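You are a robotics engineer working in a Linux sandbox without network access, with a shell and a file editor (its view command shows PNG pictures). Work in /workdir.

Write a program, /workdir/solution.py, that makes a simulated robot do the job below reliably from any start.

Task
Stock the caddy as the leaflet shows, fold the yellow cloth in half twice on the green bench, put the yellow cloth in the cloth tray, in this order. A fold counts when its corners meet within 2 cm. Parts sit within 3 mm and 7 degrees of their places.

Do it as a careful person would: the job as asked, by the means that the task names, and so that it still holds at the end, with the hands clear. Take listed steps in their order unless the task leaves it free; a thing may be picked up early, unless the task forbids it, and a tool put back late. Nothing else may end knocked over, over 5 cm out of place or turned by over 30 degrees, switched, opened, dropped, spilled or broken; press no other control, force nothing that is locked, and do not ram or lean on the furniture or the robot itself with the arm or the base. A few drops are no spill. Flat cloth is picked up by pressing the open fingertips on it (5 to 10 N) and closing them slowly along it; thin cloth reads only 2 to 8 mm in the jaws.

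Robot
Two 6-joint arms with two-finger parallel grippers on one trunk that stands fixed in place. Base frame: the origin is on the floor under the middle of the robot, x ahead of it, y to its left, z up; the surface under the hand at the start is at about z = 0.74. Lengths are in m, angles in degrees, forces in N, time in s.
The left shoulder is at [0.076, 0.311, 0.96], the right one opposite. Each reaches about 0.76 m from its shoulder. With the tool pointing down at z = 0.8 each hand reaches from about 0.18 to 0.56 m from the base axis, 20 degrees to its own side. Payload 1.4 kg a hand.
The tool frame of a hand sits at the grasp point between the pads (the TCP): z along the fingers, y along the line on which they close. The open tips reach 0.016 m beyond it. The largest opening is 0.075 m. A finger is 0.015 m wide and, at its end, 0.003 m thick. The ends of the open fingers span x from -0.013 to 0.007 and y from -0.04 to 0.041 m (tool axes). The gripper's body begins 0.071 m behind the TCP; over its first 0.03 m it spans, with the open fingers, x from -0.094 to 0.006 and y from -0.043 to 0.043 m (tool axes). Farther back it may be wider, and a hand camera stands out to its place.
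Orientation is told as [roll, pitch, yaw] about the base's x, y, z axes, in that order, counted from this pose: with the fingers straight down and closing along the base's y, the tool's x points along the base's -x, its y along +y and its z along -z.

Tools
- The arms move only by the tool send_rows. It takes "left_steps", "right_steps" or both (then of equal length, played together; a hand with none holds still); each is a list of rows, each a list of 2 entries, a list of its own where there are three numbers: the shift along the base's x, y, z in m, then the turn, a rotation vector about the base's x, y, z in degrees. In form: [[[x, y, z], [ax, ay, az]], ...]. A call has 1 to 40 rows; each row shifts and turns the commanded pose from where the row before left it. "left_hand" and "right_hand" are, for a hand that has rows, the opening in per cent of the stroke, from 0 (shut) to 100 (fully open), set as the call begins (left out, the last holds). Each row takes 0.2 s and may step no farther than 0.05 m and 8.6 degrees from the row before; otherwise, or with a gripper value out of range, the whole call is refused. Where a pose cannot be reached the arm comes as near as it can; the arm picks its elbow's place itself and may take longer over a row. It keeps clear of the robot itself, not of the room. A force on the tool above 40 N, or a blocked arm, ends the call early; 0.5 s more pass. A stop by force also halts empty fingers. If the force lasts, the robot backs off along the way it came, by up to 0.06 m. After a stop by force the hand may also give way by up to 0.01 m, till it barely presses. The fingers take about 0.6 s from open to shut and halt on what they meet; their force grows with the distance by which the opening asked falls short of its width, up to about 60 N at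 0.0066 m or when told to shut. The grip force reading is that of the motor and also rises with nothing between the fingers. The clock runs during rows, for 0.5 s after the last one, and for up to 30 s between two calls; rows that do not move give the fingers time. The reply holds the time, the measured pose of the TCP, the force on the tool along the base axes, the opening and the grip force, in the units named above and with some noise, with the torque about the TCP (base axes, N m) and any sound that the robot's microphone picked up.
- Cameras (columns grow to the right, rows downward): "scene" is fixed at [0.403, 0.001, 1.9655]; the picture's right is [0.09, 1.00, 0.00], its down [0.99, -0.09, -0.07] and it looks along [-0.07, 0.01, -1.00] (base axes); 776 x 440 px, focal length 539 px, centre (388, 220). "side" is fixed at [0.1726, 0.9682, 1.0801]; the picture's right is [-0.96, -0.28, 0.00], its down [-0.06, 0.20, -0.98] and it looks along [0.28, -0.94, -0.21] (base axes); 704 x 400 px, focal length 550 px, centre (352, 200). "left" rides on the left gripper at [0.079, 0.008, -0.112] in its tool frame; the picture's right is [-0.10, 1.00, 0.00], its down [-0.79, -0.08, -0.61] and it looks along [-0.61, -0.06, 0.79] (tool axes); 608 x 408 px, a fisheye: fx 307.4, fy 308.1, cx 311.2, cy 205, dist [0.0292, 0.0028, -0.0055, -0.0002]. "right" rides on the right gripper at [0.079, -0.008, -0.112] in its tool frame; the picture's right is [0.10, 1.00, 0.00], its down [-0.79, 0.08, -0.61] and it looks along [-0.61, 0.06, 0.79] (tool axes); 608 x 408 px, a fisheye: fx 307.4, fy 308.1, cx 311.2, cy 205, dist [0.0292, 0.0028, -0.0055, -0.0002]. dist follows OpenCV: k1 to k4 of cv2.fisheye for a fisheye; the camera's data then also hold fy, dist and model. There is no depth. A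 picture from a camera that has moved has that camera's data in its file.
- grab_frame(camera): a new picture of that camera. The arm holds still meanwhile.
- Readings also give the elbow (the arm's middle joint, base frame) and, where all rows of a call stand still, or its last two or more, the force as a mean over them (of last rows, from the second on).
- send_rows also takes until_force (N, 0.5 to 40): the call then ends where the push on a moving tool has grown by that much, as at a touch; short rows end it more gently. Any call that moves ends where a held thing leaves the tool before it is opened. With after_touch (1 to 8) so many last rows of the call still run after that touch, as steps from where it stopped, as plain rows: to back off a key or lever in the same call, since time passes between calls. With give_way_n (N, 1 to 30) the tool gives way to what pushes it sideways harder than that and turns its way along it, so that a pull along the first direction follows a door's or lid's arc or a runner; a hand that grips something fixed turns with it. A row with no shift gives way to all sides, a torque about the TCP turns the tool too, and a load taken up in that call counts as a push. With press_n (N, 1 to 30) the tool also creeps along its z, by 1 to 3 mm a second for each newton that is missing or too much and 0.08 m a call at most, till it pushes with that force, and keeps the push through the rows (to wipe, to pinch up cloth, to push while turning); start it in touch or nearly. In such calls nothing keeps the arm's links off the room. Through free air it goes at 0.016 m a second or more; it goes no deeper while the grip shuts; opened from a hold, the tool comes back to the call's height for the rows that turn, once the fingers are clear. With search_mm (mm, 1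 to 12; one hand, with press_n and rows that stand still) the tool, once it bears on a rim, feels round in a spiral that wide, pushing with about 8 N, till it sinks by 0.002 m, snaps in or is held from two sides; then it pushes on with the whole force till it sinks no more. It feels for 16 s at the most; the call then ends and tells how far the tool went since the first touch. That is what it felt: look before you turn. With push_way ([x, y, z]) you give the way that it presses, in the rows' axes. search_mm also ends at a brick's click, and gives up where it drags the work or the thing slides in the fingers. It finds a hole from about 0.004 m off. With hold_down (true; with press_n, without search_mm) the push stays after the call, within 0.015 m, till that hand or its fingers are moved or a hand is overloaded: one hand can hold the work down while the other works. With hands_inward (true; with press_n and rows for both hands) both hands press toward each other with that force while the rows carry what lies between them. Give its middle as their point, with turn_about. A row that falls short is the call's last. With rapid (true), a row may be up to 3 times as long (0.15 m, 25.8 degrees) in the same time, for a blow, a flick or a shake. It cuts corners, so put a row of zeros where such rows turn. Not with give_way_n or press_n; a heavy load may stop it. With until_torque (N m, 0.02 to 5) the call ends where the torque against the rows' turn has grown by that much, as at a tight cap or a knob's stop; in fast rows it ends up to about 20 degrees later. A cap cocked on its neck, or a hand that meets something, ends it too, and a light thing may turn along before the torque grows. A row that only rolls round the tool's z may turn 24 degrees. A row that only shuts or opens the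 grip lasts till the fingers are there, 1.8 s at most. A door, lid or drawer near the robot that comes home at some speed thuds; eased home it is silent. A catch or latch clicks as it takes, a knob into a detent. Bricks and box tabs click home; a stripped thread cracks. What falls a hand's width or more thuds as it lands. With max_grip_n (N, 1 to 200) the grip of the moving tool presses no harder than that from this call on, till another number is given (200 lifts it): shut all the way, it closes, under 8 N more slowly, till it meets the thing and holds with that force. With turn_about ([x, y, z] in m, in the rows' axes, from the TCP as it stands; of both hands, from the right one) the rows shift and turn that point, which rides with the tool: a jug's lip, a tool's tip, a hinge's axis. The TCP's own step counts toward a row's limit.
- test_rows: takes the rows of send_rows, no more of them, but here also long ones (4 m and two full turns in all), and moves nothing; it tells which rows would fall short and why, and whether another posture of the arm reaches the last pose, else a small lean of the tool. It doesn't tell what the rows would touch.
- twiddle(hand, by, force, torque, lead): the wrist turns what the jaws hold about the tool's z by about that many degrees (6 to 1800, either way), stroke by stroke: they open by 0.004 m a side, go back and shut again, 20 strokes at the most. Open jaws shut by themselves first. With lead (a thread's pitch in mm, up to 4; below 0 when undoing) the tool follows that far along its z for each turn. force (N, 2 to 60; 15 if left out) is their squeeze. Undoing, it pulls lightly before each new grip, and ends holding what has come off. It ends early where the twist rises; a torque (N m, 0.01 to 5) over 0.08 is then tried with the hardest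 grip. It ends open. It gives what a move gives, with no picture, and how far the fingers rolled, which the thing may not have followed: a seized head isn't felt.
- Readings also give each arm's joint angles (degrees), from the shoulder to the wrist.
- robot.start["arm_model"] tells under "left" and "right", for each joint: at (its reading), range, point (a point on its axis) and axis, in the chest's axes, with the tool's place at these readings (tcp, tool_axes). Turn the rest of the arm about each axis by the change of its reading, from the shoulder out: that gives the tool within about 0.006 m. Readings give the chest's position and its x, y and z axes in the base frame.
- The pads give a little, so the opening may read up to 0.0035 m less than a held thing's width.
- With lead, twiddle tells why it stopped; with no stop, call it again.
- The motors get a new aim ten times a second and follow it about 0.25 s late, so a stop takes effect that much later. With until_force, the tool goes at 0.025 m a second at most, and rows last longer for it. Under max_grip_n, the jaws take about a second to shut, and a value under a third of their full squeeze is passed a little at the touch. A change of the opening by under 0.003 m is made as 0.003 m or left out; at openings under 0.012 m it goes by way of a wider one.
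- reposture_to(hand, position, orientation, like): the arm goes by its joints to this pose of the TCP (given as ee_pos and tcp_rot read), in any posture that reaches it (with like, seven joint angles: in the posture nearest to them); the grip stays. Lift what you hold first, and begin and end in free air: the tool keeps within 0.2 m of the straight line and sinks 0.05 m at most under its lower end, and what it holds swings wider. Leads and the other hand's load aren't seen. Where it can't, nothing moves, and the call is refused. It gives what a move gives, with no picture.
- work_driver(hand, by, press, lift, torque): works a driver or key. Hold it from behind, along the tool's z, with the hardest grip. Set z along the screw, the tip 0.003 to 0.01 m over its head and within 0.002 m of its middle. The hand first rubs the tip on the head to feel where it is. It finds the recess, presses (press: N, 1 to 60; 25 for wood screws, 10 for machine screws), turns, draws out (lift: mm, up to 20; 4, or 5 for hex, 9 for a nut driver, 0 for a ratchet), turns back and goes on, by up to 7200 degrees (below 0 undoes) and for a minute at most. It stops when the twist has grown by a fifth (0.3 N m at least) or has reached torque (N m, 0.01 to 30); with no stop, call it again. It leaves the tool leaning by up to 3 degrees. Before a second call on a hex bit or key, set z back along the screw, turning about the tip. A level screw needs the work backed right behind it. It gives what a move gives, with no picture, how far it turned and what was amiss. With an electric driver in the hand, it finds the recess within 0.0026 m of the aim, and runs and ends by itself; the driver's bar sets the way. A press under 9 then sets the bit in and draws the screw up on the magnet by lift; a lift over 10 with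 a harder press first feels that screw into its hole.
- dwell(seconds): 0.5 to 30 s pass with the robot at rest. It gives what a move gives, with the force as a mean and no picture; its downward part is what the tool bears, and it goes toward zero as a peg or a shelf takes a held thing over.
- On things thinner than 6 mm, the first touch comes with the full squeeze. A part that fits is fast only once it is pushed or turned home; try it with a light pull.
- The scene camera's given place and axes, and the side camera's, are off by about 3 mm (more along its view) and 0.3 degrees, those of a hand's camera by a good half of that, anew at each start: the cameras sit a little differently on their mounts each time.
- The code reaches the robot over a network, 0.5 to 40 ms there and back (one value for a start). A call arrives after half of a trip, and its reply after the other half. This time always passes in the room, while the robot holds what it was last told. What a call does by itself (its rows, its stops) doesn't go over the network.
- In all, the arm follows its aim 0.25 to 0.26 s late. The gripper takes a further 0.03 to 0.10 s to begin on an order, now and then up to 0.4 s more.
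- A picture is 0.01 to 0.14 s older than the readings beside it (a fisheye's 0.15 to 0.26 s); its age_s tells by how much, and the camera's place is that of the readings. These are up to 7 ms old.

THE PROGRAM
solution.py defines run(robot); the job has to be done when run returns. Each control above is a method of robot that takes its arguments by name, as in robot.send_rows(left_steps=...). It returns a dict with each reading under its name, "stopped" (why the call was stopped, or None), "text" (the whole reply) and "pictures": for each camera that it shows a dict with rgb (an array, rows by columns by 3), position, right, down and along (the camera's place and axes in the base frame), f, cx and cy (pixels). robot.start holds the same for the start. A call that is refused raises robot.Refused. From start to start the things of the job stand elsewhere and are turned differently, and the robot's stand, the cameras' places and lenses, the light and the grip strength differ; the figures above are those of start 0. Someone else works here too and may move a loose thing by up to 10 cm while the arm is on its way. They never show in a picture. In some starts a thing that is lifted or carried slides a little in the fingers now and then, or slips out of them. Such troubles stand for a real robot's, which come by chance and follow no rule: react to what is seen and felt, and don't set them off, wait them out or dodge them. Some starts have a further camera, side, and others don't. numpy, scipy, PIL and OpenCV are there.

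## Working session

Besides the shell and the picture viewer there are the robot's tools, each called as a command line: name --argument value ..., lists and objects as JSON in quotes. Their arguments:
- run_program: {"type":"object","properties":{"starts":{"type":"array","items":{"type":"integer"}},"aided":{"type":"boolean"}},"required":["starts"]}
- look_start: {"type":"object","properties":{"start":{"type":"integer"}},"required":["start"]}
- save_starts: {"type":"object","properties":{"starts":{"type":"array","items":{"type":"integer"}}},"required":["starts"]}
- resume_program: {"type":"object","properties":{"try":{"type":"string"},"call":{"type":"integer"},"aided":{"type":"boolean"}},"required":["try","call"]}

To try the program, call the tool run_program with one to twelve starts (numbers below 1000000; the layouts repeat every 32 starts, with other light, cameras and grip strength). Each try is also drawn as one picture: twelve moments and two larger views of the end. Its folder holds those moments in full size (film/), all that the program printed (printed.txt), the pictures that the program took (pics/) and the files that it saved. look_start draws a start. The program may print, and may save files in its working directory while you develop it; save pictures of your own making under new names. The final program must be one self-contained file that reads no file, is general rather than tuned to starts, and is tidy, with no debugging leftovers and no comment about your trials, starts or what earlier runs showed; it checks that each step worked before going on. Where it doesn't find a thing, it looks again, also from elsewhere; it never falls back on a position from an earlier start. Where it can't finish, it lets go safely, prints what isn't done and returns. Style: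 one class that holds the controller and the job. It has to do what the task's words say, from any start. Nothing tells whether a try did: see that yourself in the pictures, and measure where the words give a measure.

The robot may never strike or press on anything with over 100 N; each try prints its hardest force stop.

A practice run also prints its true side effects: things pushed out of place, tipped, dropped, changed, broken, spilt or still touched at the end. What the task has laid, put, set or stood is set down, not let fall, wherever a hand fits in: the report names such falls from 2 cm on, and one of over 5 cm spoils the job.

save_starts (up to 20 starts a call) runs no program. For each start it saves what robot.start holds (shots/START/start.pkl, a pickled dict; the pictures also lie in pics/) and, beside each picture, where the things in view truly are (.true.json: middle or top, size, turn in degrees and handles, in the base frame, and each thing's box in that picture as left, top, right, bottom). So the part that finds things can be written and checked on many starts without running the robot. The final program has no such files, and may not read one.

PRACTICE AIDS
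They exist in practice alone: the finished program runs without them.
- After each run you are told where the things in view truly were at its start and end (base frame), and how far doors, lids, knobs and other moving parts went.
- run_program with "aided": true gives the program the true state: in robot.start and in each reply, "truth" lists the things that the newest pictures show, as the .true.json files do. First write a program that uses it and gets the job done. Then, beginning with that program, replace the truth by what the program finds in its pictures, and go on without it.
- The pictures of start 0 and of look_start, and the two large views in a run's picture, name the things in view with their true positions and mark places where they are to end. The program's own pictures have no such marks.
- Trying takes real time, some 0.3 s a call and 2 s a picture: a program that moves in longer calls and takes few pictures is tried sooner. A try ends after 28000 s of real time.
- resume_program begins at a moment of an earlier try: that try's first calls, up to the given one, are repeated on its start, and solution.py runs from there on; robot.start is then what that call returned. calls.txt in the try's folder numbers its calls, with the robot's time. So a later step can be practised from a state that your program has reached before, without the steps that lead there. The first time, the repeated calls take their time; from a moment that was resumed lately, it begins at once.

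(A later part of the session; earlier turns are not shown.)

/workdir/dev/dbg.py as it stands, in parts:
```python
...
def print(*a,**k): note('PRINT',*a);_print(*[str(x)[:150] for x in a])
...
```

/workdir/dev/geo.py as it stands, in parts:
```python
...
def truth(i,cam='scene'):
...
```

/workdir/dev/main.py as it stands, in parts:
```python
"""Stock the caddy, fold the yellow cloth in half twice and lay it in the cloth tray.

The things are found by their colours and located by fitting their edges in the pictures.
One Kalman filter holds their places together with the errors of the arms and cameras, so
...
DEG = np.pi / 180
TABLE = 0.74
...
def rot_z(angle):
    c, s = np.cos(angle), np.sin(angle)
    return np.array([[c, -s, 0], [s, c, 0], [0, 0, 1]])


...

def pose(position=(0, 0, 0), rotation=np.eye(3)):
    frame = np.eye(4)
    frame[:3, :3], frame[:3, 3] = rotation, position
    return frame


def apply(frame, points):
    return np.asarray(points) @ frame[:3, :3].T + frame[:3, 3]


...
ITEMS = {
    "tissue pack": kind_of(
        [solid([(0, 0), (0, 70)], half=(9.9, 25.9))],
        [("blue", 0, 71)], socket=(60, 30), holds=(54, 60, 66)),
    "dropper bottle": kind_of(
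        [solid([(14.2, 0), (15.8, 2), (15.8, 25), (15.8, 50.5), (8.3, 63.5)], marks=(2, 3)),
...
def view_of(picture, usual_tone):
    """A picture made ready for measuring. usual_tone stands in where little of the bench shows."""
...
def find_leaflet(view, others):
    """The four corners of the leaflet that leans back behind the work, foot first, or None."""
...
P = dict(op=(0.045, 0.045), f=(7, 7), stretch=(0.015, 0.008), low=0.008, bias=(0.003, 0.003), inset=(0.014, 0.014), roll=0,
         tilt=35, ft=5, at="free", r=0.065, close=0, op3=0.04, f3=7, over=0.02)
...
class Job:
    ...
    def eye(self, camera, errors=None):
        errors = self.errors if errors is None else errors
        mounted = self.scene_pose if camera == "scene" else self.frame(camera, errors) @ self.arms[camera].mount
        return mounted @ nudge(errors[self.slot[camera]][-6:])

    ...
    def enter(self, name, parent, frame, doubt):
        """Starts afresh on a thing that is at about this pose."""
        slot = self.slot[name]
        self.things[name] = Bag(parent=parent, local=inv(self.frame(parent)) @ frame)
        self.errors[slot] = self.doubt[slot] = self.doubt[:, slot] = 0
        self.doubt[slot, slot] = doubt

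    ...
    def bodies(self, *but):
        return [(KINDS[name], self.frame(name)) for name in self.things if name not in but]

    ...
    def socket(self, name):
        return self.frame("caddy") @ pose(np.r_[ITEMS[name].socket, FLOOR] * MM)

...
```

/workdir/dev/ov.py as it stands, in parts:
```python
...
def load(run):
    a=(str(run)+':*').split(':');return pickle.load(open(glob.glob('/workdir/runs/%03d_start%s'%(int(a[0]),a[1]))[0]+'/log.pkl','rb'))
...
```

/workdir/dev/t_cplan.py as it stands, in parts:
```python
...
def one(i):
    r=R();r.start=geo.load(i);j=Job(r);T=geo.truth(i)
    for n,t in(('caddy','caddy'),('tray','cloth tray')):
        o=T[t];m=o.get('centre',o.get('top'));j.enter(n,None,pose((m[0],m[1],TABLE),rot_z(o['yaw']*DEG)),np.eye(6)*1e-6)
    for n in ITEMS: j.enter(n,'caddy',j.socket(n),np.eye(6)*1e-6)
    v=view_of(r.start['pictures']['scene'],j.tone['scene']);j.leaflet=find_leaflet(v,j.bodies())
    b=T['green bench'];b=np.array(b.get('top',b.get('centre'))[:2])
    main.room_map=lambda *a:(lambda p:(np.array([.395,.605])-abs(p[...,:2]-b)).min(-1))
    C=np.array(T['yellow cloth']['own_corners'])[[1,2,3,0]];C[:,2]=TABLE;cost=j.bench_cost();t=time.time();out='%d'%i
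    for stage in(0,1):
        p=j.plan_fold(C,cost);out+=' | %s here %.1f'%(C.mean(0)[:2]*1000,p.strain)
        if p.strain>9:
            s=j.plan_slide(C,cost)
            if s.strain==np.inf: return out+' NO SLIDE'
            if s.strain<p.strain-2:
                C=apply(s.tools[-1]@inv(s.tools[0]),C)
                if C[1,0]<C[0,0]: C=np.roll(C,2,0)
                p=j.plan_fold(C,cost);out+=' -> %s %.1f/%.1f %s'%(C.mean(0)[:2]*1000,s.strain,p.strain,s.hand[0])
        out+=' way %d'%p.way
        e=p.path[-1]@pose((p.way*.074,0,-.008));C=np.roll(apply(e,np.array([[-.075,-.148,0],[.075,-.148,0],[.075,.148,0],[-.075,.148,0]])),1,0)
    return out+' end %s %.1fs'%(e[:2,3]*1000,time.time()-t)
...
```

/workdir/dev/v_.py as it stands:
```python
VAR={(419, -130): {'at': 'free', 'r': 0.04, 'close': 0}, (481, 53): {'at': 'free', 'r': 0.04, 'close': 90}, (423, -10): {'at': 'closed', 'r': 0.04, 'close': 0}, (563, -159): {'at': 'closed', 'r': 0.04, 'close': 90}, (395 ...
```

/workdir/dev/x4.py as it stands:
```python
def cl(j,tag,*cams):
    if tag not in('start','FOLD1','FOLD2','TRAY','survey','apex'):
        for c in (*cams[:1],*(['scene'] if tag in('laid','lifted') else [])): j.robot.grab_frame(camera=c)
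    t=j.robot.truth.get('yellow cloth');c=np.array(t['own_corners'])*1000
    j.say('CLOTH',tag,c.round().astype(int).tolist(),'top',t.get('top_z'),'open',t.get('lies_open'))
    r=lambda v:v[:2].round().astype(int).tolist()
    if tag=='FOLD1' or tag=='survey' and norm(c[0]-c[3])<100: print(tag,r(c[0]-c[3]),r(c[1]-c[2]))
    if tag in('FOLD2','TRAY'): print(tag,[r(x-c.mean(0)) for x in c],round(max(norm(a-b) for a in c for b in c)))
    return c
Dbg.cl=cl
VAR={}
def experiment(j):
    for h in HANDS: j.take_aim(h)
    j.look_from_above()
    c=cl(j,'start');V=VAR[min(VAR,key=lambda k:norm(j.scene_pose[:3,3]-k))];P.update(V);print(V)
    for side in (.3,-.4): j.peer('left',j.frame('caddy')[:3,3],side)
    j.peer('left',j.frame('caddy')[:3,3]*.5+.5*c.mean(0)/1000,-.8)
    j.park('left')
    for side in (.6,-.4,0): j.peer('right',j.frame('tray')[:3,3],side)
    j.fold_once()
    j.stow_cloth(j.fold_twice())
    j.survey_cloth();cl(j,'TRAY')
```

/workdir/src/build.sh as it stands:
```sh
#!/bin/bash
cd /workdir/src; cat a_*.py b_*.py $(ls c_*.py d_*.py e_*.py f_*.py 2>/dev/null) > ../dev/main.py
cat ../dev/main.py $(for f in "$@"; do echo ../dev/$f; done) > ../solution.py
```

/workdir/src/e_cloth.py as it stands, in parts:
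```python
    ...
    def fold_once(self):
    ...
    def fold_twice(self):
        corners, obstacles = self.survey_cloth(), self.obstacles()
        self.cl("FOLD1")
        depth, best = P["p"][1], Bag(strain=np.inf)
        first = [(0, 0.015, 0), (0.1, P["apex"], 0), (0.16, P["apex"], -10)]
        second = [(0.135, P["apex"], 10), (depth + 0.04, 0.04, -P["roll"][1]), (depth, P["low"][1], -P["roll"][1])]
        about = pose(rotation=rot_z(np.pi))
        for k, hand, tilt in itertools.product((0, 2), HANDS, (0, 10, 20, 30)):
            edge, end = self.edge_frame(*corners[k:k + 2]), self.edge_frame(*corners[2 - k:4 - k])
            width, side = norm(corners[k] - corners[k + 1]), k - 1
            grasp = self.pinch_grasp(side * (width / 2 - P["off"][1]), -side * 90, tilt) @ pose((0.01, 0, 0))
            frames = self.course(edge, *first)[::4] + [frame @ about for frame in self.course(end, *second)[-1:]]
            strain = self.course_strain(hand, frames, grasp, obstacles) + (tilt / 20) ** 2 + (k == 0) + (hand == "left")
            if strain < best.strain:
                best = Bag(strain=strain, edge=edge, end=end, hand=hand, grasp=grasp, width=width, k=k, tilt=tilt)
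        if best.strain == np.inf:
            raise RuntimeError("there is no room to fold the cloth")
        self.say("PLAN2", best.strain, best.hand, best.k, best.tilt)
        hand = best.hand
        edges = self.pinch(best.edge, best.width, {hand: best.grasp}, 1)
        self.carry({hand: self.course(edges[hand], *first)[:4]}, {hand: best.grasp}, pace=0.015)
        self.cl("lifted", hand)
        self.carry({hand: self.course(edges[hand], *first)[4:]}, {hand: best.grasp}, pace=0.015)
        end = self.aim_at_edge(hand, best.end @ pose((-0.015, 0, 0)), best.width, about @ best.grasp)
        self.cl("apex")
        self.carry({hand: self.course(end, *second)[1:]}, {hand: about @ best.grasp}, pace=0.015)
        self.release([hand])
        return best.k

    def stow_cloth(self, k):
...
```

```bash
cd /workdir/src; sed -i 's/ @ pose((0.01, 0, 0))//' e_cloth.py
python - <<'E'
s=open('../dev/x4.py').read()
s=s.replace("V=VAR[min(VAR,key=lambda k:norm(j.scene_pose[:3,3]-k))]","V=VAR[min(VAR,key=lambda k:norm(j.scene_pose[:3,3]-k))]")
open('../dev/x4.py','w').write(s)
E
cat > ../dev/var.py <<'E'
import sys,geo,numpy as np
V=eval(sys.argv[1]);out={}
for i,v in V.items(): out[tuple(float(x) for x in geo.load(i)['pictures']['scene']['position'])]=v
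open('v_.py','w').write('VAR='+repr(out)+'\n')
E
cat > ../dev/t1.py <<'E'
from main import *;import geo,time,sys,main
np.set_printoptions(precision=0,suppress=True,linewidth=200)
class R: pass
class J(Job):
    def say(s,*a): s.out+=' '+' '.join(map(str,a))
    def cl(s,*a): pass
    def pinch(s,*a): raise StopIteration
    def survey_cloth(s): return s.C
def one(i):
    r=R();r.start=geo.load(i);j=J(r);T=geo.truth(i);j.out=str(i);j.overview=None
    for n,t in(('caddy','caddy'),('tray','cloth tray')):
        o=T[t];m=o.get('centre',o.get('top'));j.enter(n,None,pose((m[0],m[1],TABLE),rot_z(o['yaw']*DEG)),np.eye(6)*1e-6)
    for n in ITEMS: j.enter(n,'caddy',j.socket(n),np.eye(6)*1e-6)
    v=view_of(r.start['pictures']['scene'],j.tone['scene']);j.leaflet=find_leaflet(v,j.bodies())
    b=T['green bench'];b=np.array(b.get('top',b.get('centre'))[:2])
    main.room_map=lambda *a:(lambda p:(np.array([.395,.605])-abs(p[...,:2]-b)).min(-1))
    j.C=np.array(T['yellow cloth']['own_corners'])[[1,2,3,0]];j.C[:,2]=TABLE
    try:
        try: j.fold_once()
        except StopIteration as e: e1=e.__traceback__.tb_next.tb_frame.f_locals['best'].end
        j.C=apply(e1,[(0,.148,0),(-.15,.148,0),(-.15,-.148,0),(0,-.148,0)])
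        try: j.fold_twice()
        except StopIteration as e: k=e.__traceback__.tb_next.tb_frame.f_locals['best'].k
        j.C=apply(e1,[(0,.148,0),(-.15,.148,0),(-.15,0,0),(0,0,0)] if k==2 else [(0,0,0),(-.15,0,0),(-.15,-.148,0),(0,-.148,0)])
        for P['side'] in (0,1):
            try: j.stow_cloth(k)
            except StopIteration as e: j.say('stow %.1f'%e.__traceback__.tb_next.tb_frame.f_locals['best'].strain)
            except RuntimeError as e: j.say('NOSTOW')
    except RuntimeError as e: j.say(e)
    return j.out
import re
for i in range(32): print(re.sub(r'(\.\d)\d+|np.float64',r'\1',one(i)))
E
./build.sh; cd ../dev; time OMP_NUM_THREADS=1 python t1.py
```

```text
0 PLAN1 1.2 [310. -60. 740.] [(11.0), (11.0)] PLAN2 0.6 right 2 10 stow 0.5 stow 0.5
1 PLAN1 1.2 [310. -40. 740.] [(11.0), (11.0)] PLAN2 0.6 right 2 10 stow 1.2 stow 1.4
2 PLAN1 3.4 [295.  60. 740.] [(11.0), (11.0)] PLAN2 2.5 left 0 0 NOSTOW stow 2.5
3 PLAN1 2.1 [310.  20. 740.] [(11.0), (11.0)] PLAN2 2.8 right 2 30 stow 1.2 stow 1.3
4 PLAN1 1.2 [310. -40. 740.] [(11.0), (11.0)] PLAN2 0.6 right 2 10 stow 0.5 stow 0.9
5 PLAN1 1.3 [310. -60. 740.] [(11.0), (11.0)] PLAN2 0.6 right 2 10 stow 2.6 stow 3.0
6 PLAN1 1.2 [310. -60. 740.] [(11.0), (11.0)] PLAN2 0.6 right 2 10 stow 0.4 stow 0.6
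7 PLAN1 1.4 [310. -20. 740.] [(11.0), (11.0)] PLAN2 1.4 right 2 20 stow 0.4 stow 0.6
8 PLAN1 1.2 [310. -60. 740.] [(11.0), (11.0)] PLAN2 0.6 right 2 10 stow 0.4 stow 0.6
9 PLAN1 2.3 [340.  -0. 740.] [(11.0), (11.0)] PLAN2 2.8 right 2 30 NOSTOW stow 0.4
10 PLAN1 1.5 [355. -60. 740.] [(11.0), (11.0)] PLAN2 1.3 right 2 20 stow 1.2 stow 2.8
11 there is no room to fold the cloth
12 PLAN1 1.2 [310. -40. 740.] [(11.0), (11.0)] PLAN2 0.7 right 2 10 stow 0.5 stow 0.5
13 PLAN1 1.2 [310. -60. 740.] [(11.0), (11.0)] PLAN2 0.6 right 2 10 stow 0.3 stow 0.7
14 PLAN1 1.1 [310. -60. 740.] [(11.0), (11.0)] PLAN2 0.6 right 2 10 stow 0.5 stow 1.2
15 PLAN1 1.2 [310. -60. 740.] [(11.0), (11.0)] PLAN2 0.6 right 2 10 stow 1.5 stow 1.5
16 PLAN1 1.4 [310. -80. 740.] [(11.0), (11.0)] PLAN2 0.4 right 2 0 NOSTOW stow 2.8
17 PLAN1 1.4 [310. -80. 740.] [(11.0), (11.0)] PLAN2 0.6 right 2 10 stow 0.5 stow 0.8
18 PLAN1 1.4 [310. -20. 740.] [(11.0), (11.0)] PLAN2 1.4 right 2 20 stow 0.5 stow 0.7
19 PLAN1 1.7 [355. -20. 740.] [(11.0), (11.0)] PLAN2 2.6 right 2 30 stow 1.1 stow 0.7
20 PLAN1 1.2 [310. -60. 740.] [(11.0), (11.0)] PLAN2 0.6 right 2 10 stow 0.6 stow 0.8
21 PLAN1 1.6 [355. -20. 740.] [(11.0), (11.0)] PLAN2 2.6 right 2 30 stow 1.9 stow 1.4
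22 PLAN1 1.2 [310. -60. 740.] [(11.0), (11.0)] PLAN2 0.6 right 2 10 stow 0.4 stow 0.6
23 PLAN1 1.2 [310. -60. 740.] [(11.0), (11.0)] PLAN2 0.6 right 2 10 stow 0.5 stow 0.8
24 PLAN1 1.7 [310.  -0. 740.] [(11.0), (11.0)] PLAN2 1.5 right 2 20 stow 0.5 stow 0.6
25 PLAN1 2.1 [310.  20. 740.] [(11.0), (11.0)] PLAN2 2.8 right 2 30 stow 0.7 stow 0.4
26 PLAN1 1.2 [310. -60. 740.] [(11.0), (11.0)] PLAN2 0.6 right 2 10 stow 0.3 stow 0.7
27 PLAN1 3.2 [ 325. -160.  740.] [(11.0), (11.0)] PLAN2 0.6 right 2 10 stow 0.5 stow 0.7
28 PLAN1 1.7 [ 295. -100.  740.] [(11.0), (11.0)] PLAN2 0.4 right 2 0 stow 0.7 stow 0.7
29 PLAN1 1.2 [310. -60. 740.] [(11.0), (11.0)] PLAN2 0.6 right 2 10 stow 0.6 stow 1.0
30 PLAN1 1.2 [310. -60. 740.] [(11.0), (11.0)] PLAN2 0.6 right 2 10 stow 1.2 stow 1.4
31 PLAN1 3.4 [310.  60. 740.] [(11.0), (11.0)] PLAN2 2.9 left 0 10 NOSTOW stow 2.5
real	0m6.456s
user	0m6.224s
sys	0m0.216s
```

save_starts --starts '[39,61,35,51,58,42]'

```text
shots/39: start.pkl, pics/000_scene.true.json, pics/000_right.true.json, pics/000_left.true.json, pics/000_side.true.json
shots/61: start.pkl, pics/000_scene.true.json, pics/000_right.true.json, pics/000_left.true.json, pics/000_side.true.json
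shots/35: start.pkl, pics/000_scene.true.json, pics/000_right.true.json, pics/000_left.true.json, pics/000_side.true.json
shots/51: start.pkl, pics/000_scene.true.json, pics/000_right.true.json, pics/000_left.true.json, pics/000_side.true.json
shots/58: start.pkl, pics/000_scene.true.json, pics/000_right.true.json, pics/000_left.true.json, pics/000_side.true.json
shots/42: start.pkl, pics/000_scene.true.json, pics/000_right.true.json, pics/000_left.true.json, pics/000_side.true.json
```

```bash
cd /workdir/dev; python var.py "{7:dict(),39:dict(roll=(0,0,0),side=1),29:dict(off=(0,.065,.065),side=1),61:dict(p=(.03,.03,.03)),3:dict(roll=(20,-45,0),side=1),35:dict(off=(0,.03,.03)),19:dict(p=(.03,.03,.03),side=1,off=(0,.065,.05)),51:dict(p=(.022,.022,.025),gap=.01),26:dict(apex=.08,side=1),58:dict(apex=.12,f=(5,5,5)),10:dict(p=(.05,.05,.05)),42:dict(lean=(4,6,10),side=1)}"; cd ../src; ./build.sh dbg.py x4.py v_.py
```

```text
(no output)
```

run_program --starts '[7,39,29,61,3,35,19,51,26,58,10,42]' --aided true

```text
start 7: the program ran to its end; ended at 25 s after 11 calls; force stops 0; side effects: none; picture: runs/019_start7/film.png
truly, at the start (base frame, m): caddy middle [0.574, 0.314, 0.757], turned 98.0 degrees; blue tissue pack middle [0.458, 0.481, 0.775], turned 38.0 degrees; red air blower middle [0.371, 0.548, 0.797], turned 51.0 degrees; dropper bottle middle [0.38, 0.383, 0.787], turned 57.0 degrees; purple inspection torch middle [0.302, 0.396, 0.775], turned -173.0 degrees; swab tube middle [0.286, 0.45, 0.779], turned 27.0 degrees; finger cot jar middle [0.385, 0.454, 0.77], turned -137.0 degrees; yellow cloth middle [0.488, 0.025, 0.742], its own corners [[0.329, 0.161, 0.741], [0.353, -0.134, 0.741], [0.646, -0.095, 0.741], [0.625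, 0.171, 0.741]], 95% lying open; green bench top [0.63, 0.05, 0.74], turned 90.0 degrees; cloth tray top [0.421, -0.315, 0.744], turned 101.0 degrees; cloth tray middle [0.421, -0.315, 0.751], turned -79.0 degrees
truly, at the end (base frame, m): caddy middle [0.574, 0.314, 0.757], turned 98.0 degrees; blue tissue pack middle [0.458, 0.481, 0.775], turned 38.0 degrees; red air blower middle [0.371, 0.548, 0.797], turned 51.0 degrees; dropper bottle middle [0.38, 0.383, 0.787], turned 57.0 degrees; purple inspection torch middle [0.302, 0.396, 0.775], turned -173.0 degrees; swab tube middle [0.286, 0.45, 0.779], turned 27.0 degrees; finger cot jar middle [0.385, 0.454, 0.77], turned -137.0 degrees; yellow cloth middle [0.488, 0.025, 0.742], its own corners [[0.329, 0.161, 0.741], [0.353, -0.134, 0.741], [0.646, -0.095, 0.741], [0.625, 0.171, 0.741]], 95% lying open; green bench top [0.63, 0.05, 0.74], turned 90.0 degrees; cloth tray top [0.421, -0.315, 0.744], turned 101.0 degrees; cloth tray middle [0.421, -0.315, 0.751], turned -79.0 degrees
{}
EXC KeyError('tray')

start 39: the program ran to its end; ended at 25 s after 11 calls; force stops 0; side effects: none; picture: runs/019_start39/film.png
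truly, at the start (base frame, m): caddy middle [0.574, 0.314, 0.757], turned 98.0 degrees; blue tissue pack middle [0.458, 0.481, 0.775], turned 38.0 degrees; red air blower middle [0.371, 0.548, 0.797], turned 51.0 degrees; dropper bottle middle [0.38, 0.383, 0.787], turned 57.0 degrees; purple inspection torch middle [0.302, 0.396, 0.775], turned -173.0 degrees; swab tube middle [0.286, 0.45, 0.779], turned 27.0 degrees; finger cot jar middle [0.385, 0.454, 0.77], turned -137.0 degrees; yellow cloth middle [0.488, 0.025, 0.742], its own corners [[0.329, 0.161, 0.741], [0.353, -0.134, 0.741], [0.646, -0.095, 0.741], [0.625, 0.171, 0.741]], 95% lying open; green bench top [0.63, 0.05, 0.74], turned 90.0 degrees; cloth tray top [0.421, -0.315, 0.744], turned 101.0 degrees; cloth tray middle [0.421, -0.315, 0.751], turned -79.0 degrees
truly, at the end (base frame, m): caddy middle [0.574, 0.314, 0.757], turned 98.0 degrees; blue tissue pack middle [0.458, 0.481, 0.775], turned 38.0 degrees; red air blower middle [0.371, 0.548, 0.797], turned 51.0 degrees; dropper bottle middle [0.38, 0.383, 0.787], turned 57.0 degrees; purple inspection torch middle [0.302, 0.396, 0.775], turned -173.0 degrees; swab tube middle [0.286, 0.45, 0.779], turned 27.0 degrees; finger cot jar middle [0.385, 0.454, 0.77], turned -137.0 degrees; yellow cloth middle [0.488, 0.025, 0.742], its own corners [[0.329, 0.161, 0.741], [0.353, -0.134, 0.741], [0.646, -0.095, 0.741], [0.625, 0.171, 0.741]], 95% lying open; green bench top [0.63, 0.05, 0.74], turned 90.0 degrees; cloth tray top [0.421, -0.315, 0.744], turned 101.0 degrees; cloth tray middle [0.421, -0.315, 0.751], turned -79.0 degrees
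{'roll': (0, 0, 0), 'side': 1}
EXC KeyError('tray')

start 29: the program ran to its end; ended at 162 s after 94 calls; force stops 0; side effects: none; picture: runs/019_start29/film.png
truly, at the start (base frame, m): caddy middle [0.534, 0.373, 0.757], turned -53.0 degrees; blue tissue pack middle [0.345, 0.459, 0.775], turned 62.0 degrees; red air blower middle [0.509, 0.14, 0.797], turned 52.0 degrees; dropper bottle middle [0.343, 0.284, 0.787], turned 119.0 degrees; purple inspection torch middle [0.33, 0.197, 0.775], turned -144.0 degrees; swab tube middle [0.423, 0.214, 0.779], turned 150.0 degrees; finger cot jar middle [0.249, 0.204, 0.77], turned 116.0 degrees; yellow cloth middle [0.425, -0.063, 0.742], its own corners [[0.256, 0.06, 0.741], [0.303, -0.232, 0.741], [0.592, -0.171, 0.741], [0.551, 0.093, 0.741]], 95% lying open; green bench top [0.63, -0.05, 0.74], turned 90.0 degrees; cloth tray top [0.536, -0.376, 0.744], turned 111.0 degrees; red grating case middle [0.4, 0.91, 0.749], turned -98.0 degrees
truly, at the end (base frame, m): caddy middle [0.534, 0.373, 0.757], turned -53.0 degrees; blue tissue pack middle [0.345, 0.459, 0.775], turned 62.0 degrees; red air blower middle [0.509, 0.14, 0.797], turned 52.0 degrees; dropper bottle middle [0.343, 0.284, 0.787], turned 119.0 degrees; purple inspection torch middle [0.33, 0.197, 0.775], turned -144.0 degrees; swab tube middle [0.423, 0.214, 0.779], turned 150.0 degrees; finger cot jar middle [0.249, 0.204, 0.77], turned 116.0 degrees; yellow cloth middle [0.48, -0.366, 0.764], its own corners [[0.369, -0.292, 0.757], [0.374, -0.297, 0.777], [0.543, -0.305, 0.745], [0.574, -0.307, 0.745]], 26% lying open; green bench top [0.63, -0.05, 0.74], turned 90.0 degrees; cloth tray top [0.536, -0.376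, 0.744], turned 111.0 degrees; cloth tray middle [0.536, -0.376, 0.751], turned -69.0 degrees
{'off': (0, 0.065, 0.065), 'side': 1}
FOLD1 [33, -7] [27, 3]
FOLD2 [[12, 4], [2, -6], [-12, -6], [-2, 6]] 33
TRAY [[-96, 8], [-91, 3], [78, -5], [109, -7]] 206

start 61: the program ran to its end; ended at 153 s after 94 calls; force stops 0; side effects: none; picture: runs/019_start61/film.png
truly, at the start (base frame, m): caddy middle [0.534, 0.373, 0.757], turned -53.0 degrees; blue tissue pack middle [0.345, 0.459, 0.775], turned 62.0 degrees; red air blower middle [0.509, 0.14, 0.797], turned 52.0 degrees; dropper bottle middle [0.343, 0.284, 0.787], turned 119.0 degrees; purple inspection torch middle [0.33, 0.197, 0.775], turned -144.0 degrees; swab tube middle [0.423, 0.214, 0.779], turned 150.0 degrees; finger cot jar middle [0.249, 0.204, 0.77], turned 116.0 degrees; yellow cloth middle [0.425, -0.063, 0.742], its own corners [[0.256, 0.06, 0.741], [0.303, -0.232, 0.741], [0.592, -0.171, 0.741], [0.551, 0.093, 0.741]], 95% lying open; green bench top [0.63, -0.05, 0.74], turned 90.0 degrees; cloth tray top [0.536, -0.376, 0.744], turned 111.0 degrees; cloth tray middle [0.536, -0.376, 0.751], turned -69.0 degrees
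truly, at the end (base frame, m): caddy middle [0.534, 0.373, 0.757], turned -53.0 degrees; blue tissue pack middle [0.345, 0.459, 0.775], turned 62.0 degrees; red air blower middle [0.509, 0.14, 0.797], turned 52.0 degrees; dropper bottle middle [0.343, 0.284, 0.787], turned 119.0 degrees; purple inspection torch middle [0.33, 0.197, 0.775], turned -144.0 degrees; swab tube middle [0.423, 0.214, 0.779], turned 150.0 degrees; finger cot jar middle [0.249, 0.204, 0.77], turned 116.0 degrees; yellow cloth middle [0.521, -0.363, 0.75], its own corners [[0.521, -0.443, 0.77], [0.509, -0.449, 0.748], [0.494, -0.464, 0.745], [0.491, -0.46, 0.757]], 28% lying open; green bench top [0.63, -0.05, 0.74], turned 90.0 degrees; cloth tray top [0.536, -0.376, 0.744], turned 111.0 degrees; cloth tray middle [0.536, -0.376, 0.751], turned -69.0 degrees
{'p': (0.03, 0.03, 0.03)}
FOLD1 [35, 7] [28, 20]
FOLD2 [[20, 4], [4, 4], [-10, -16], [-15, 8]] 42
TRAY [[17, 11], [5, 5], [-10, -10], [-13, -6]] 42

start 3: the program ran to its end; ended at 26 s after 11 calls; force stops 0; side effects: none; picture: runs/019_start3/film.png
truly, at the start (base frame, m): caddy middle [0.551, 0.327, 0.757], turned 92.0 degrees; blue tissue pack middle [0.369, 0.578, 0.775], turned -3.0 degrees; red air blower middle [0.496, 0.544, 0.797], turned -48.0 degrees; dropper bottle middle [0.377, 0.332, 0.787], turned 12.0 degrees; purple inspection torch middle [0.445, 0.308, 0.775], turned 104.0 degrees; swab tube middle [0.417, 0.39, 0.779], turned 87.0 degrees; finger cot jar middle [0.325, 0.434, 0.77], turned 38.0 degrees; yellow cloth middle [0.471, 0.031, 0.742], its own corners [[0.326, 0.181, 0.741], [0.321, -0.115, 0.741], [0.617, -0.104, 0.741], [0.622, 0.163, 0.741]], 95% lying open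; green bench top [0.68, 0.05, 0.74], turned 90.0 degrees; cloth tray top [0.537, -0.242, 0.744], turned 102.0 degrees; cloth tray middle [0.537, -0.242, 0.751], turned -78.0 degrees
truly, at the end (base frame, m): caddy middle [0.551, 0.327, 0.757], turned 92.0 degrees; blue tissue pack middle [0.369, 0.578, 0.775], turned -3.0 degrees; red air blower middle [0.496, 0.544, 0.797], turned -48.0 degrees; dropper bottle middle [0.377, 0.332, 0.787], turned 12.0 degrees; purple inspection torch middle [0.445, 0.308, 0.775], turned 104.0 degrees; swab tube middle [0.417, 0.39, 0.779], turned 87.0 degrees; finger cot jar middle [0.325, 0.434, 0.77], turned 38.0 degrees; yellow cloth middle [0.471, 0.031, 0.742], its own corners [[0.326, 0.181, 0.741], [0.321, -0.115, 0.741], [0.617, -0.104, 0.741], [0.622, 0.163, 0.741]], 95% lying open; green bench top [0.68, 0.05, 0.74], turned 90.0 degrees; cloth tray top [0.537, -0.242, 0.744], turned 102.0 degrees
{'roll': (20, -45, 0), 'side': 1}
EXC KeyError('tray')

start 35: the program ran to its end; ended at 118 s after 70 calls; force stops 0; side effects: none; picture: runs/019_start35/film.png
truly, at the start (base frame, m): caddy middle [0.551, 0.327, 0.757], turned 92.0 degrees; blue tissue pack middle [0.369, 0.579, 0.775], turned -3.0 degrees; red air blower middle [0.496, 0.544, 0.797], turned -48.0 degrees; dropper bottle middle [0.377, 0.333, 0.787], turned 12.0 degrees; purple inspection torch middle [0.444, 0.308, 0.775], turned 104.0 degrees; swab tube middle [0.417, 0.39, 0.779], turned 87.0 degrees; finger cot jar middle [0.325, 0.434, 0.77], turned 38.0 degrees; yellow cloth middle [0.471, 0.031, 0.742], its own corners [[0.326, 0.182, 0.741], [0.321, -0.114, 0.741], [0.617, -0.104, 0.741], [0.622, 0.163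, 0.741]], 95% lying open; green bench top [0.68, 0.05, 0.74], turned 90.0 degrees; cloth tray top [0.537, -0.241, 0.744], turned 102.0 degrees; cloth tray middle [0.537, -0.241, 0.751], turned -78.0 degrees
truly, at the end (base frame, m): caddy middle [0.551, 0.327, 0.757], turned 92.0 degrees; blue tissue pack middle [0.369, 0.579, 0.775], turned -3.0 degrees; red air blower middle [0.496, 0.544, 0.797], turned -48.0 degrees; dropper bottle middle [0.377, 0.333, 0.787], turned 12.0 degrees; purple inspection torch middle [0.444, 0.308, 0.775], turned 104.0 degrees; swab tube middle [0.417, 0.39, 0.779], turned 87.0 degrees; finger cot jar middle [0.325, 0.434, 0.77], turned 38.0 degrees; yellow cloth middle [0.347, 0.048, 0.747], its own corners [[0.302, 0.166, 0.741], [0.323, 0.125, 0.763], [0.291, -0.14, 0.743], [0.269, 0.158, 0.742]], 44% lying open; green bench top [0.68, 0.05, 0.74], turned 90.0 degrees; cloth tray top [0.537, -0.241, 0.744], turned 102.0 degrees
{'off': (0, 0.03, 0.03)}
FOLD1 [37, -3] [46, 15]
FOLD2 [[6, 89], [27, 48], [-5, -217], [-27, 81]] 306
EXC RuntimeError('there is no way to the tray')

start 19: the program ran to its end; ended at 167 s after 94 calls; force stops 0; side effects: none; picture: runs/019_start19/film.png
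truly, at the start (base frame, m): caddy middle [0.698, 0.357, 0.757], turned -88.0 degrees; blue tissue pack middle [0.523, 0.41, 0.775], turned -113.0 degrees; red air blower middle [0.421, 0.367, 0.797], turned 42.0 degrees; dropper bottle middle [0.451, 0.275, 0.787], turned -1.0 degrees; purple inspection torch middle [0.411, 0.49, 0.775], turned 164.0 degrees; swab tube middle [0.499, 0.317, 0.779], turned 59.0 degrees; finger cot jar middle [0.585, 0.281, 0.77], turned 53.0 degrees; yellow cloth middle [0.593, 0.027, 0.742], its own corners [[0.424, 0.15, 0.741], [0.471, -0.142, 0.741], [0.76, -0.081, 0.741], [0.718, 0.183, 0.741]], 95% lying open; green bench top [0.73, 0.05, 0.74], turned 90.0 degrees; cloth tray top [0.532, -0.316, 0.744], turned 75.0 degrees
truly, at the end (base frame, m): caddy middle [0.698, 0.357, 0.757], turned -88.0 degrees; blue tissue pack middle [0.523, 0.41, 0.775], turned -113.0 degrees; red air blower middle [0.421, 0.367, 0.797], turned 42.0 degrees; dropper bottle middle [0.451, 0.275, 0.787], turned -1.0 degrees; purple inspection torch middle [0.411, 0.49, 0.775], turned 164.0 degrees; swab tube middle [0.499, 0.317, 0.779], turned 59.0 degrees; finger cot jar middle [0.585, 0.281, 0.77], turned 53.0 degrees; yellow cloth middle [0.467, -0.31, 0.76], its own corners [[0.446, -0.234, 0.794], [0.502, -0.245, 0.748], [0.5, -0.313, 0.753], [0.418, -0.311, 0.741]], 21% lying open; green bench top [0.73, 0.05, 0.74], turned 90.0 degrees; cloth tray top [0.532, -0.316, 0.744], turned 75.0 degrees; cloth tray middle [0.532, -0.316, 0.751], turned -105.0 degrees
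{'p': (0.03, 0.03, 0.03), 'side': 1, 'off': (0, 0.065, 0.05)}
FOLD1 [32, -3] [31, 10]
FOLD2 [[6, -26], [-30, -19], [-26, -22], [49, 67]] 135
TRAY [[-20, 42], [36, 31], [34, -37], [-48, -35]] 107

start 51: the program ran to its end; ended at 165 s after 94 calls; force stops 0; side effects: none; picture: runs/019_start51/film.png
truly, at the start (base frame, m): caddy middle [0.698, 0.357, 0.757], turned -88.0 degrees; blue tissue pack middle [0.523, 0.41, 0.775], turned -113.0 degrees; red air blower middle [0.421, 0.367, 0.797], turned 42.0 degrees; dropper bottle middle [0.451, 0.275, 0.787], turned -1.0 degrees; purple inspection torch middle [0.411, 0.49, 0.775], turned 164.0 degrees; swab tube middle [0.499, 0.317, 0.779], turned 59.0 degrees; finger cot jar middle [0.585, 0.281, 0.77], turned 53.0 degrees; yellow cloth middle [0.593, 0.027, 0.742], its own corners [[0.424, 0.15, 0.741], [0.471, -0.142, 0.741], [0.76, -0.081, 0.741], [0.718, 0.183, 0.741]], 95% lying open; green bench top [0.73, 0.05, 0.74], turned 90.0 degrees; cloth tray top [0.532, -0.316, 0.744], turned 75.0 degrees; cloth tray middle [0.532, -0.316, 0.751], turned -105.0 degrees
truly, at the end (base frame, m): caddy middle [0.698, 0.357, 0.757], turned -88.0 degrees; blue tissue pack middle [0.523, 0.41, 0.775], turned -113.0 degrees; red air blower middle [0.421, 0.367, 0.797], turned 42.0 degrees; dropper bottle middle [0.451, 0.275, 0.787], turned -1.0 degrees; purple inspection torch middle [0.411, 0.49, 0.775], turned 164.0 degrees; swab tube middle [0.499, 0.317, 0.779], turned 59.0 degrees; finger cot jar middle [0.585, 0.281, 0.77], turned 53.0 degrees; yellow cloth middle [0.445, -0.229, 0.754], its own corners [[0.567, -0.38, 0.745], [0.372, -0.196, 0.743], [0.358, -0.208,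 0.741], [0.353, -0.257, 0.758]], 41% lying open; green bench top [0.73, 0.05, 0.74], turned 90.0 degrees; cloth tray top [0.532, -0.316, 0.744], turned 75.0 degrees; cloth tray middle [0.532, -0.316, 0.751], turned -105.0 degrees
{'p': (0.022, 0.022, 0.025), 'gap': 0.01}
FOLD1 [32, -3] [22, 9]
FOLD2 [[25, -10], [5, 9], [-9, -9], [-20, 10]] 49
TRAY [[154, -120], [-40, 64], [-54, 52], [-60, 3]] 271

start 26: the program ran to its end; ended at 31 s after 12 calls; force stops 0; side effects: none; picture: runs/019_start26/film.png
truly, at the start (base frame, m): caddy middle [0.504, 0.213, 0.757], turned -114.0 degrees; blue tissue pack middle [0.373, 0.302, 0.775], turned 168.0 degrees; red air blower middle [0.433, 0.499, 0.797], turned -83.0 degrees; dropper bottle middle [0.304, 0.25, 0.787], turned 143.0 degrees; purple inspection torch middle [0.32, 0.43, 0.775], turned -65.0 degrees; swab tube middle [0.527, 0.37, 0.779], turned -106.0 degrees; finger cot jar middle [0.291, 0.146, 0.77], turned -176.0 degrees; yellow cloth middle [0.488, -0.074, 0.742], its own corners [[0.318, 0.048, 0.741], [0.367, -0.244, 0.741], [0.655, -0.181, 0.741], [0.613, 0.083, 0.741]], 95% lying open; green bench top [0.63, -0.05, 0.74], turned 90.0 degrees; cloth tray top [0.424, -0.403, 0.744], turned 93.0 degrees; caddy leaflet middle [0.73, 0.203, 0.873], turned -88.0 degrees
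truly, at the end (base frame, m): caddy middle [0.504, 0.213, 0.757], turned -114.0 degrees; blue tissue pack middle [0.373, 0.302, 0.775], turned 168.0 degrees; red air blower middle [0.433, 0.499, 0.797], turned -83.0 degrees; dropper bottle middle [0.304, 0.25, 0.787], turned 143.0 degrees; purple inspection torch middle [0.32, 0.43, 0.775], turned -65.0 degrees; swab tube middle [0.527, 0.37, 0.779], turned -106.0 degrees; finger cot jar middle [0.291, 0.146, 0.77], turned -176.0 degrees; yellow cloth middle [0.488, -0.074, 0.742], its own corners [[0.318, 0.048, 0.741], [0.367, -0.244, 0.741], [0.655, -0.181, 0.741], [0.613, 0.083, 0.741]], 95% lying open; green bench top [0.63, -0.05, 0.74], turned 90.0 degrees; cloth tray top [0.424, -0.403, 0.744], turned 93.0 degrees; cloth tray middle [0.424, -0.403, 0.751], turned -87.0 degrees
{'apex': 0.08, 'side': 1}
EXC KeyError('tray')

start 58: the program ran to its end; ended at 159 s after 95 calls; force stops 0; side effects: none; picture: runs/019_start58/film.png
truly, at the start (base frame, m): caddy middle [0.504, 0.213, 0.757], turned -114.0 degrees; blue tissue pack middle [0.373, 0.302, 0.775], turned 168.0 degrees; red air blower middle [0.433, 0.5, 0.797], turned -83.0 degrees; dropper bottle middle [0.304, 0.25, 0.787], turned 143.0 degrees; purple inspection torch middle [0.319, 0.43, 0.775], turned -65.0 degrees; swab tube middle [0.527, 0.371, 0.779], turned -106.0 degrees; finger cot jar middle [0.291, 0.146, 0.77], turned -176.0 degrees; yellow cloth middle [0.488, -0.074, 0.742], its own corners [[0.318, 0.048, 0.741], [0.367, -0.244, 0.741], [0.655, -0.18, 0.741], [0.612, 0.083, 0.741]], 95% lying open; green bench top [0.63, -0.05, 0.74], turned 90.0 degrees; cloth tray top [0.424, -0.403, 0.744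], turned 93.0 degrees; caddy leaflet middle [0.73, 0.203, 0.873], turned -88.0 degrees
truly, at the end (base frame, m): caddy middle [0.504, 0.213, 0.757], turned -114.0 degrees; blue tissue pack middle [0.373, 0.302, 0.775], turned 168.0 degrees; red air blower middle [0.433, 0.5, 0.797], turned -83.0 degrees; dropper bottle middle [0.304, 0.25, 0.787], turned 143.0 degrees; purple inspection torch middle [0.319, 0.43, 0.775], turned -65.0 degrees; swab tube middle [0.527, 0.371, 0.779], turned -106.0 degrees; finger cot jar middle [0.291, 0.146, 0.77], turned -176.0 degrees; yellow cloth middle [0.413, -0.386, 0.753], its own corners [[0.384, -0.461, 0.769], [0.39, -0.466, 0.745], [0.365, -0.467, 0.745], [0.341, -0.437, 0.763]], 24% lying open; green bench top [0.63, -0.05, 0.74], turned 90.0 degrees; cloth tray top [0.424, -0.403, 0.744], turned 93.0 degrees; cloth tray middle [0.424, -0.403, 0.751], turned -87.0 degrees
{'apex': 0.12, 'f': (5, 5, 5)}
FOLD1 [39, -6] [30, 8]
FOLD2 [[10, -5], [16, -11], [-16, -16], [-10, 31]] 63
TRAY [[14, -3], [20, -8], [-5, -9], [-29, 21]] 60

start 10: the program ran to its end; ended at 170 s after 94 calls; force stops 0; side effects: none; picture: runs/019_start10/film.png
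truly, at the start (base frame, m): caddy middle [0.67, 0.238, 0.757], turned 75.0 degrees; blue tissue pack middle [0.498, 0.405, 0.775], turned -140.0 degrees; red air blower middle [0.507, 0.227, 0.797], turned 137.0 degrees; dropper bottle middle [0.409, 0.38, 0.787], turned 135.0 degrees; purple inspection torch middle [0.526, 0.155, 0.775], turned -29.0 degrees; swab tube middle [0.462, 0.164, 0.779], turned -123.0 degrees; finger cot jar middle [0.405, 0.234, 0.77], turned 8.0 degrees; yellow cloth middle [0.601, -0.083, 0.742], its own corners [[0.459, 0.07, 0.741], [0.449, -0.226, 0.741], [0.744, -0.221, 0.741], [0.754, 0.046, 0.741]], 94% lying open; green bench top [0.73, -0.05, 0.74], turned 90.0 degrees; cloth tray top [0.573, -0.418, 0.744], turned 97.0 degrees
truly, at the end (base frame, m): caddy middle [0.67, 0.238, 0.757], turned 75.0 degrees; blue tissue pack middle [0.498, 0.405, 0.775], turned -140.0 degrees; red air blower middle [0.507, 0.227, 0.797], turned 137.0 degrees; dropper bottle middle [0.409, 0.38, 0.787], turned 135.0 degrees; purple inspection torch middle [0.526, 0.155, 0.775], turned -29.0 degrees; swab tube middle [0.462, 0.164, 0.779], turned -123.0 degrees; finger cot jar middle [0.405, 0.234, 0.77], turned 8.0 degrees; yellow cloth middle [0.553, -0.393, 0.757], its own corners [[0.548, -0.452, 0.767], [0.561, -0.447, 0.747], [0.526, -0.471, 0.745], [0.476, -0.463, 0.761]], 25% lying open; green bench top [0.73, -0.05, 0.74], turned 90.0 degrees; cloth tray top [0.573, -0.418, 0.744], turned 97.0 degrees; cloth tray middle [0.573, -0.418, 0.751], turned -83.0 degrees
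{'p': (0.05, 0.05, 0.05)}
FOLD1 [64, -2] [21, 25]
FOLD2 [[15, -7], [38, 10], [4, -23], [-56, 19]] 99
TRAY [[20, 6], [33, 11], [-2, -13], [-52, -5]] 88

start 42: the program ran to its end; ended at 172 s after 93 calls; force stops 0; side effects: none; picture: runs/019_start42/film.png
truly, at the start (base frame, m): caddy middle [0.67, 0.238, 0.757], turned 75.0 degrees; blue tissue pack middle [0.497, 0.405, 0.775], turned -139.0 degrees; red air blower middle [0.507, 0.227, 0.797], turned 137.0 degrees; dropper bottle middle [0.408, 0.38, 0.787], turned 135.0 degrees; purple inspection torch middle [0.526, 0.155, 0.775], turned -29.0 degrees; swab tube middle [0.462, 0.164, 0.779], turned -123.0 degrees; finger cot jar middle [0.405, 0.234, 0.77], turned 8.0 degrees; yellow cloth middle [0.601, -0.083, 0.742], its own corners [[0.459, 0.07, 0.741], [0.449, -0.225, 0.741], [0.744, -0.22, 0.741], [0.754, 0.046, 0.741]], 94% lying open; green bench top [0.73, -0.05, 0.74], turned 90.0 degrees; cloth tray top [0.573, -0.418, 0.744], turned 97.0 degrees
truly, at the end (base frame, m): caddy middle [0.67, 0.238, 0.757], turned 75.0 degrees; blue tissue pack middle [0.497, 0.405, 0.775], turned -139.0 degrees; red air blower middle [0.507, 0.227, 0.797], turned 137.0 degrees; dropper bottle middle [0.408, 0.38, 0.787], turned 135.0 degrees; purple inspection torch middle [0.526, 0.155, 0.775], turned -29.0 degrees; swab tube middle [0.462, 0.164, 0.779], turned -123.0 degrees; finger cot jar middle [0.405, 0.234, 0.77], turned 8.0 degrees; yellow cloth middle [0.553, -0.443, 0.759], its own corners [[0.487, -0.373, 0.749], [0.539, -0.421, 0.745], [0.515, -0.424, 0.756], [0.514, -0.376, 0.759]], 21% lying open; green bench top [0.73, -0.05, 0.74], turned 90.0 degrees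; cloth tray top [0.573, -0.418, 0.744], turned 97.0 degrees; cloth tray middle [0.573, -0.418, 0.751], turned -83.0 degrees
{'lean': (4, 6, 10), 'side': 1}
FOLD1 [27, -10] [25, 12]
FOLD2 [[10, 2], [9, 2], [-13, -6], [-5, 2]] 27
TRAY [[-27, 26], [25, -22], [1, -26], [0, 22]] 71
```

```bash
cd /workdir; ls; ls src dev runs | head -150; wc -l src/*.py; cat src/build.sh
```

```text
dev
pics
runs
shots
solution.py
src
start0
v
dev:
V0.pkl
V1.pkl
akin.py
an7.pkl
an7.py
an7b.py
armarm.py
armfit.py
armfit2.py
ba.py
col.py
cv.py
dbg.py
e1.py
e2.py
e3.py
e_cloth_mid.txt
e_cloth_old.txt
expbase.py
geo.py
kin.py
lay.py
main.py
models0.py
mont.py
ov.py
ovm.py
pv.py
show.py
t1.py
t_cl.py
t_cplan.py
t_det.py
t_far.py
t_map.py
t_plan.py
tones.pkl
tones.py
tones2.py
tones3.py
v_.py
var.py
vis0.py
x1.py
x2.py
x3.py
x4.py
yawchk.py

runs:
003_start0
004_start0
005_start0
006_start0
007_start0
008_start0
009_start0
010_start0
011_start0
012_start0
012_start10
012_start17
012_start2
013_start1
013_start10
013_start17
013_start19
013_start2
013_start23
013_start24
013_start27
013_start28
013_start31
013_start5
013_start8
014_start0
014_start11
014_start14
014_start30
014_start4
014_start8
015_start0
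015_start14
015_start4
015_start8
016_start0
016_start10
016_start11
016_start14
016_start17
016_start29
016_start30
016_start4
016_start5
016_start8
017_start0
017_start1
017_start11
017_start12
017_start14
017_start20
017_start29
017_start30
017_start4
017_start5
017_start8
017_start9
019_start10
019_start19
019_start26
019_start29
019_start3
019_start35
019_start39
019_start42
019_start51
019_start58
019_start61
019_start7

src:
a_geometry.py
b_vision.py
build.sh
c_core.py
d_caddy.py
e_cloth.py
  396 src/a_geometry.py
  334 src/b_vision.py
  339 src/c_core.py
  275 src/d_caddy.py
  192 src/e_cloth.py
 1536 total
#!/bin/bash
cd /workdir/src; cat a_*.py b_*.py $(ls c_*.py d_*.py e_*.py f_*.py 2>/dev/null) > ../dev/main.py
cat ../dev/main.py $(for f in "$@"; do echo ../dev/$f; done) > ../solution.py
```

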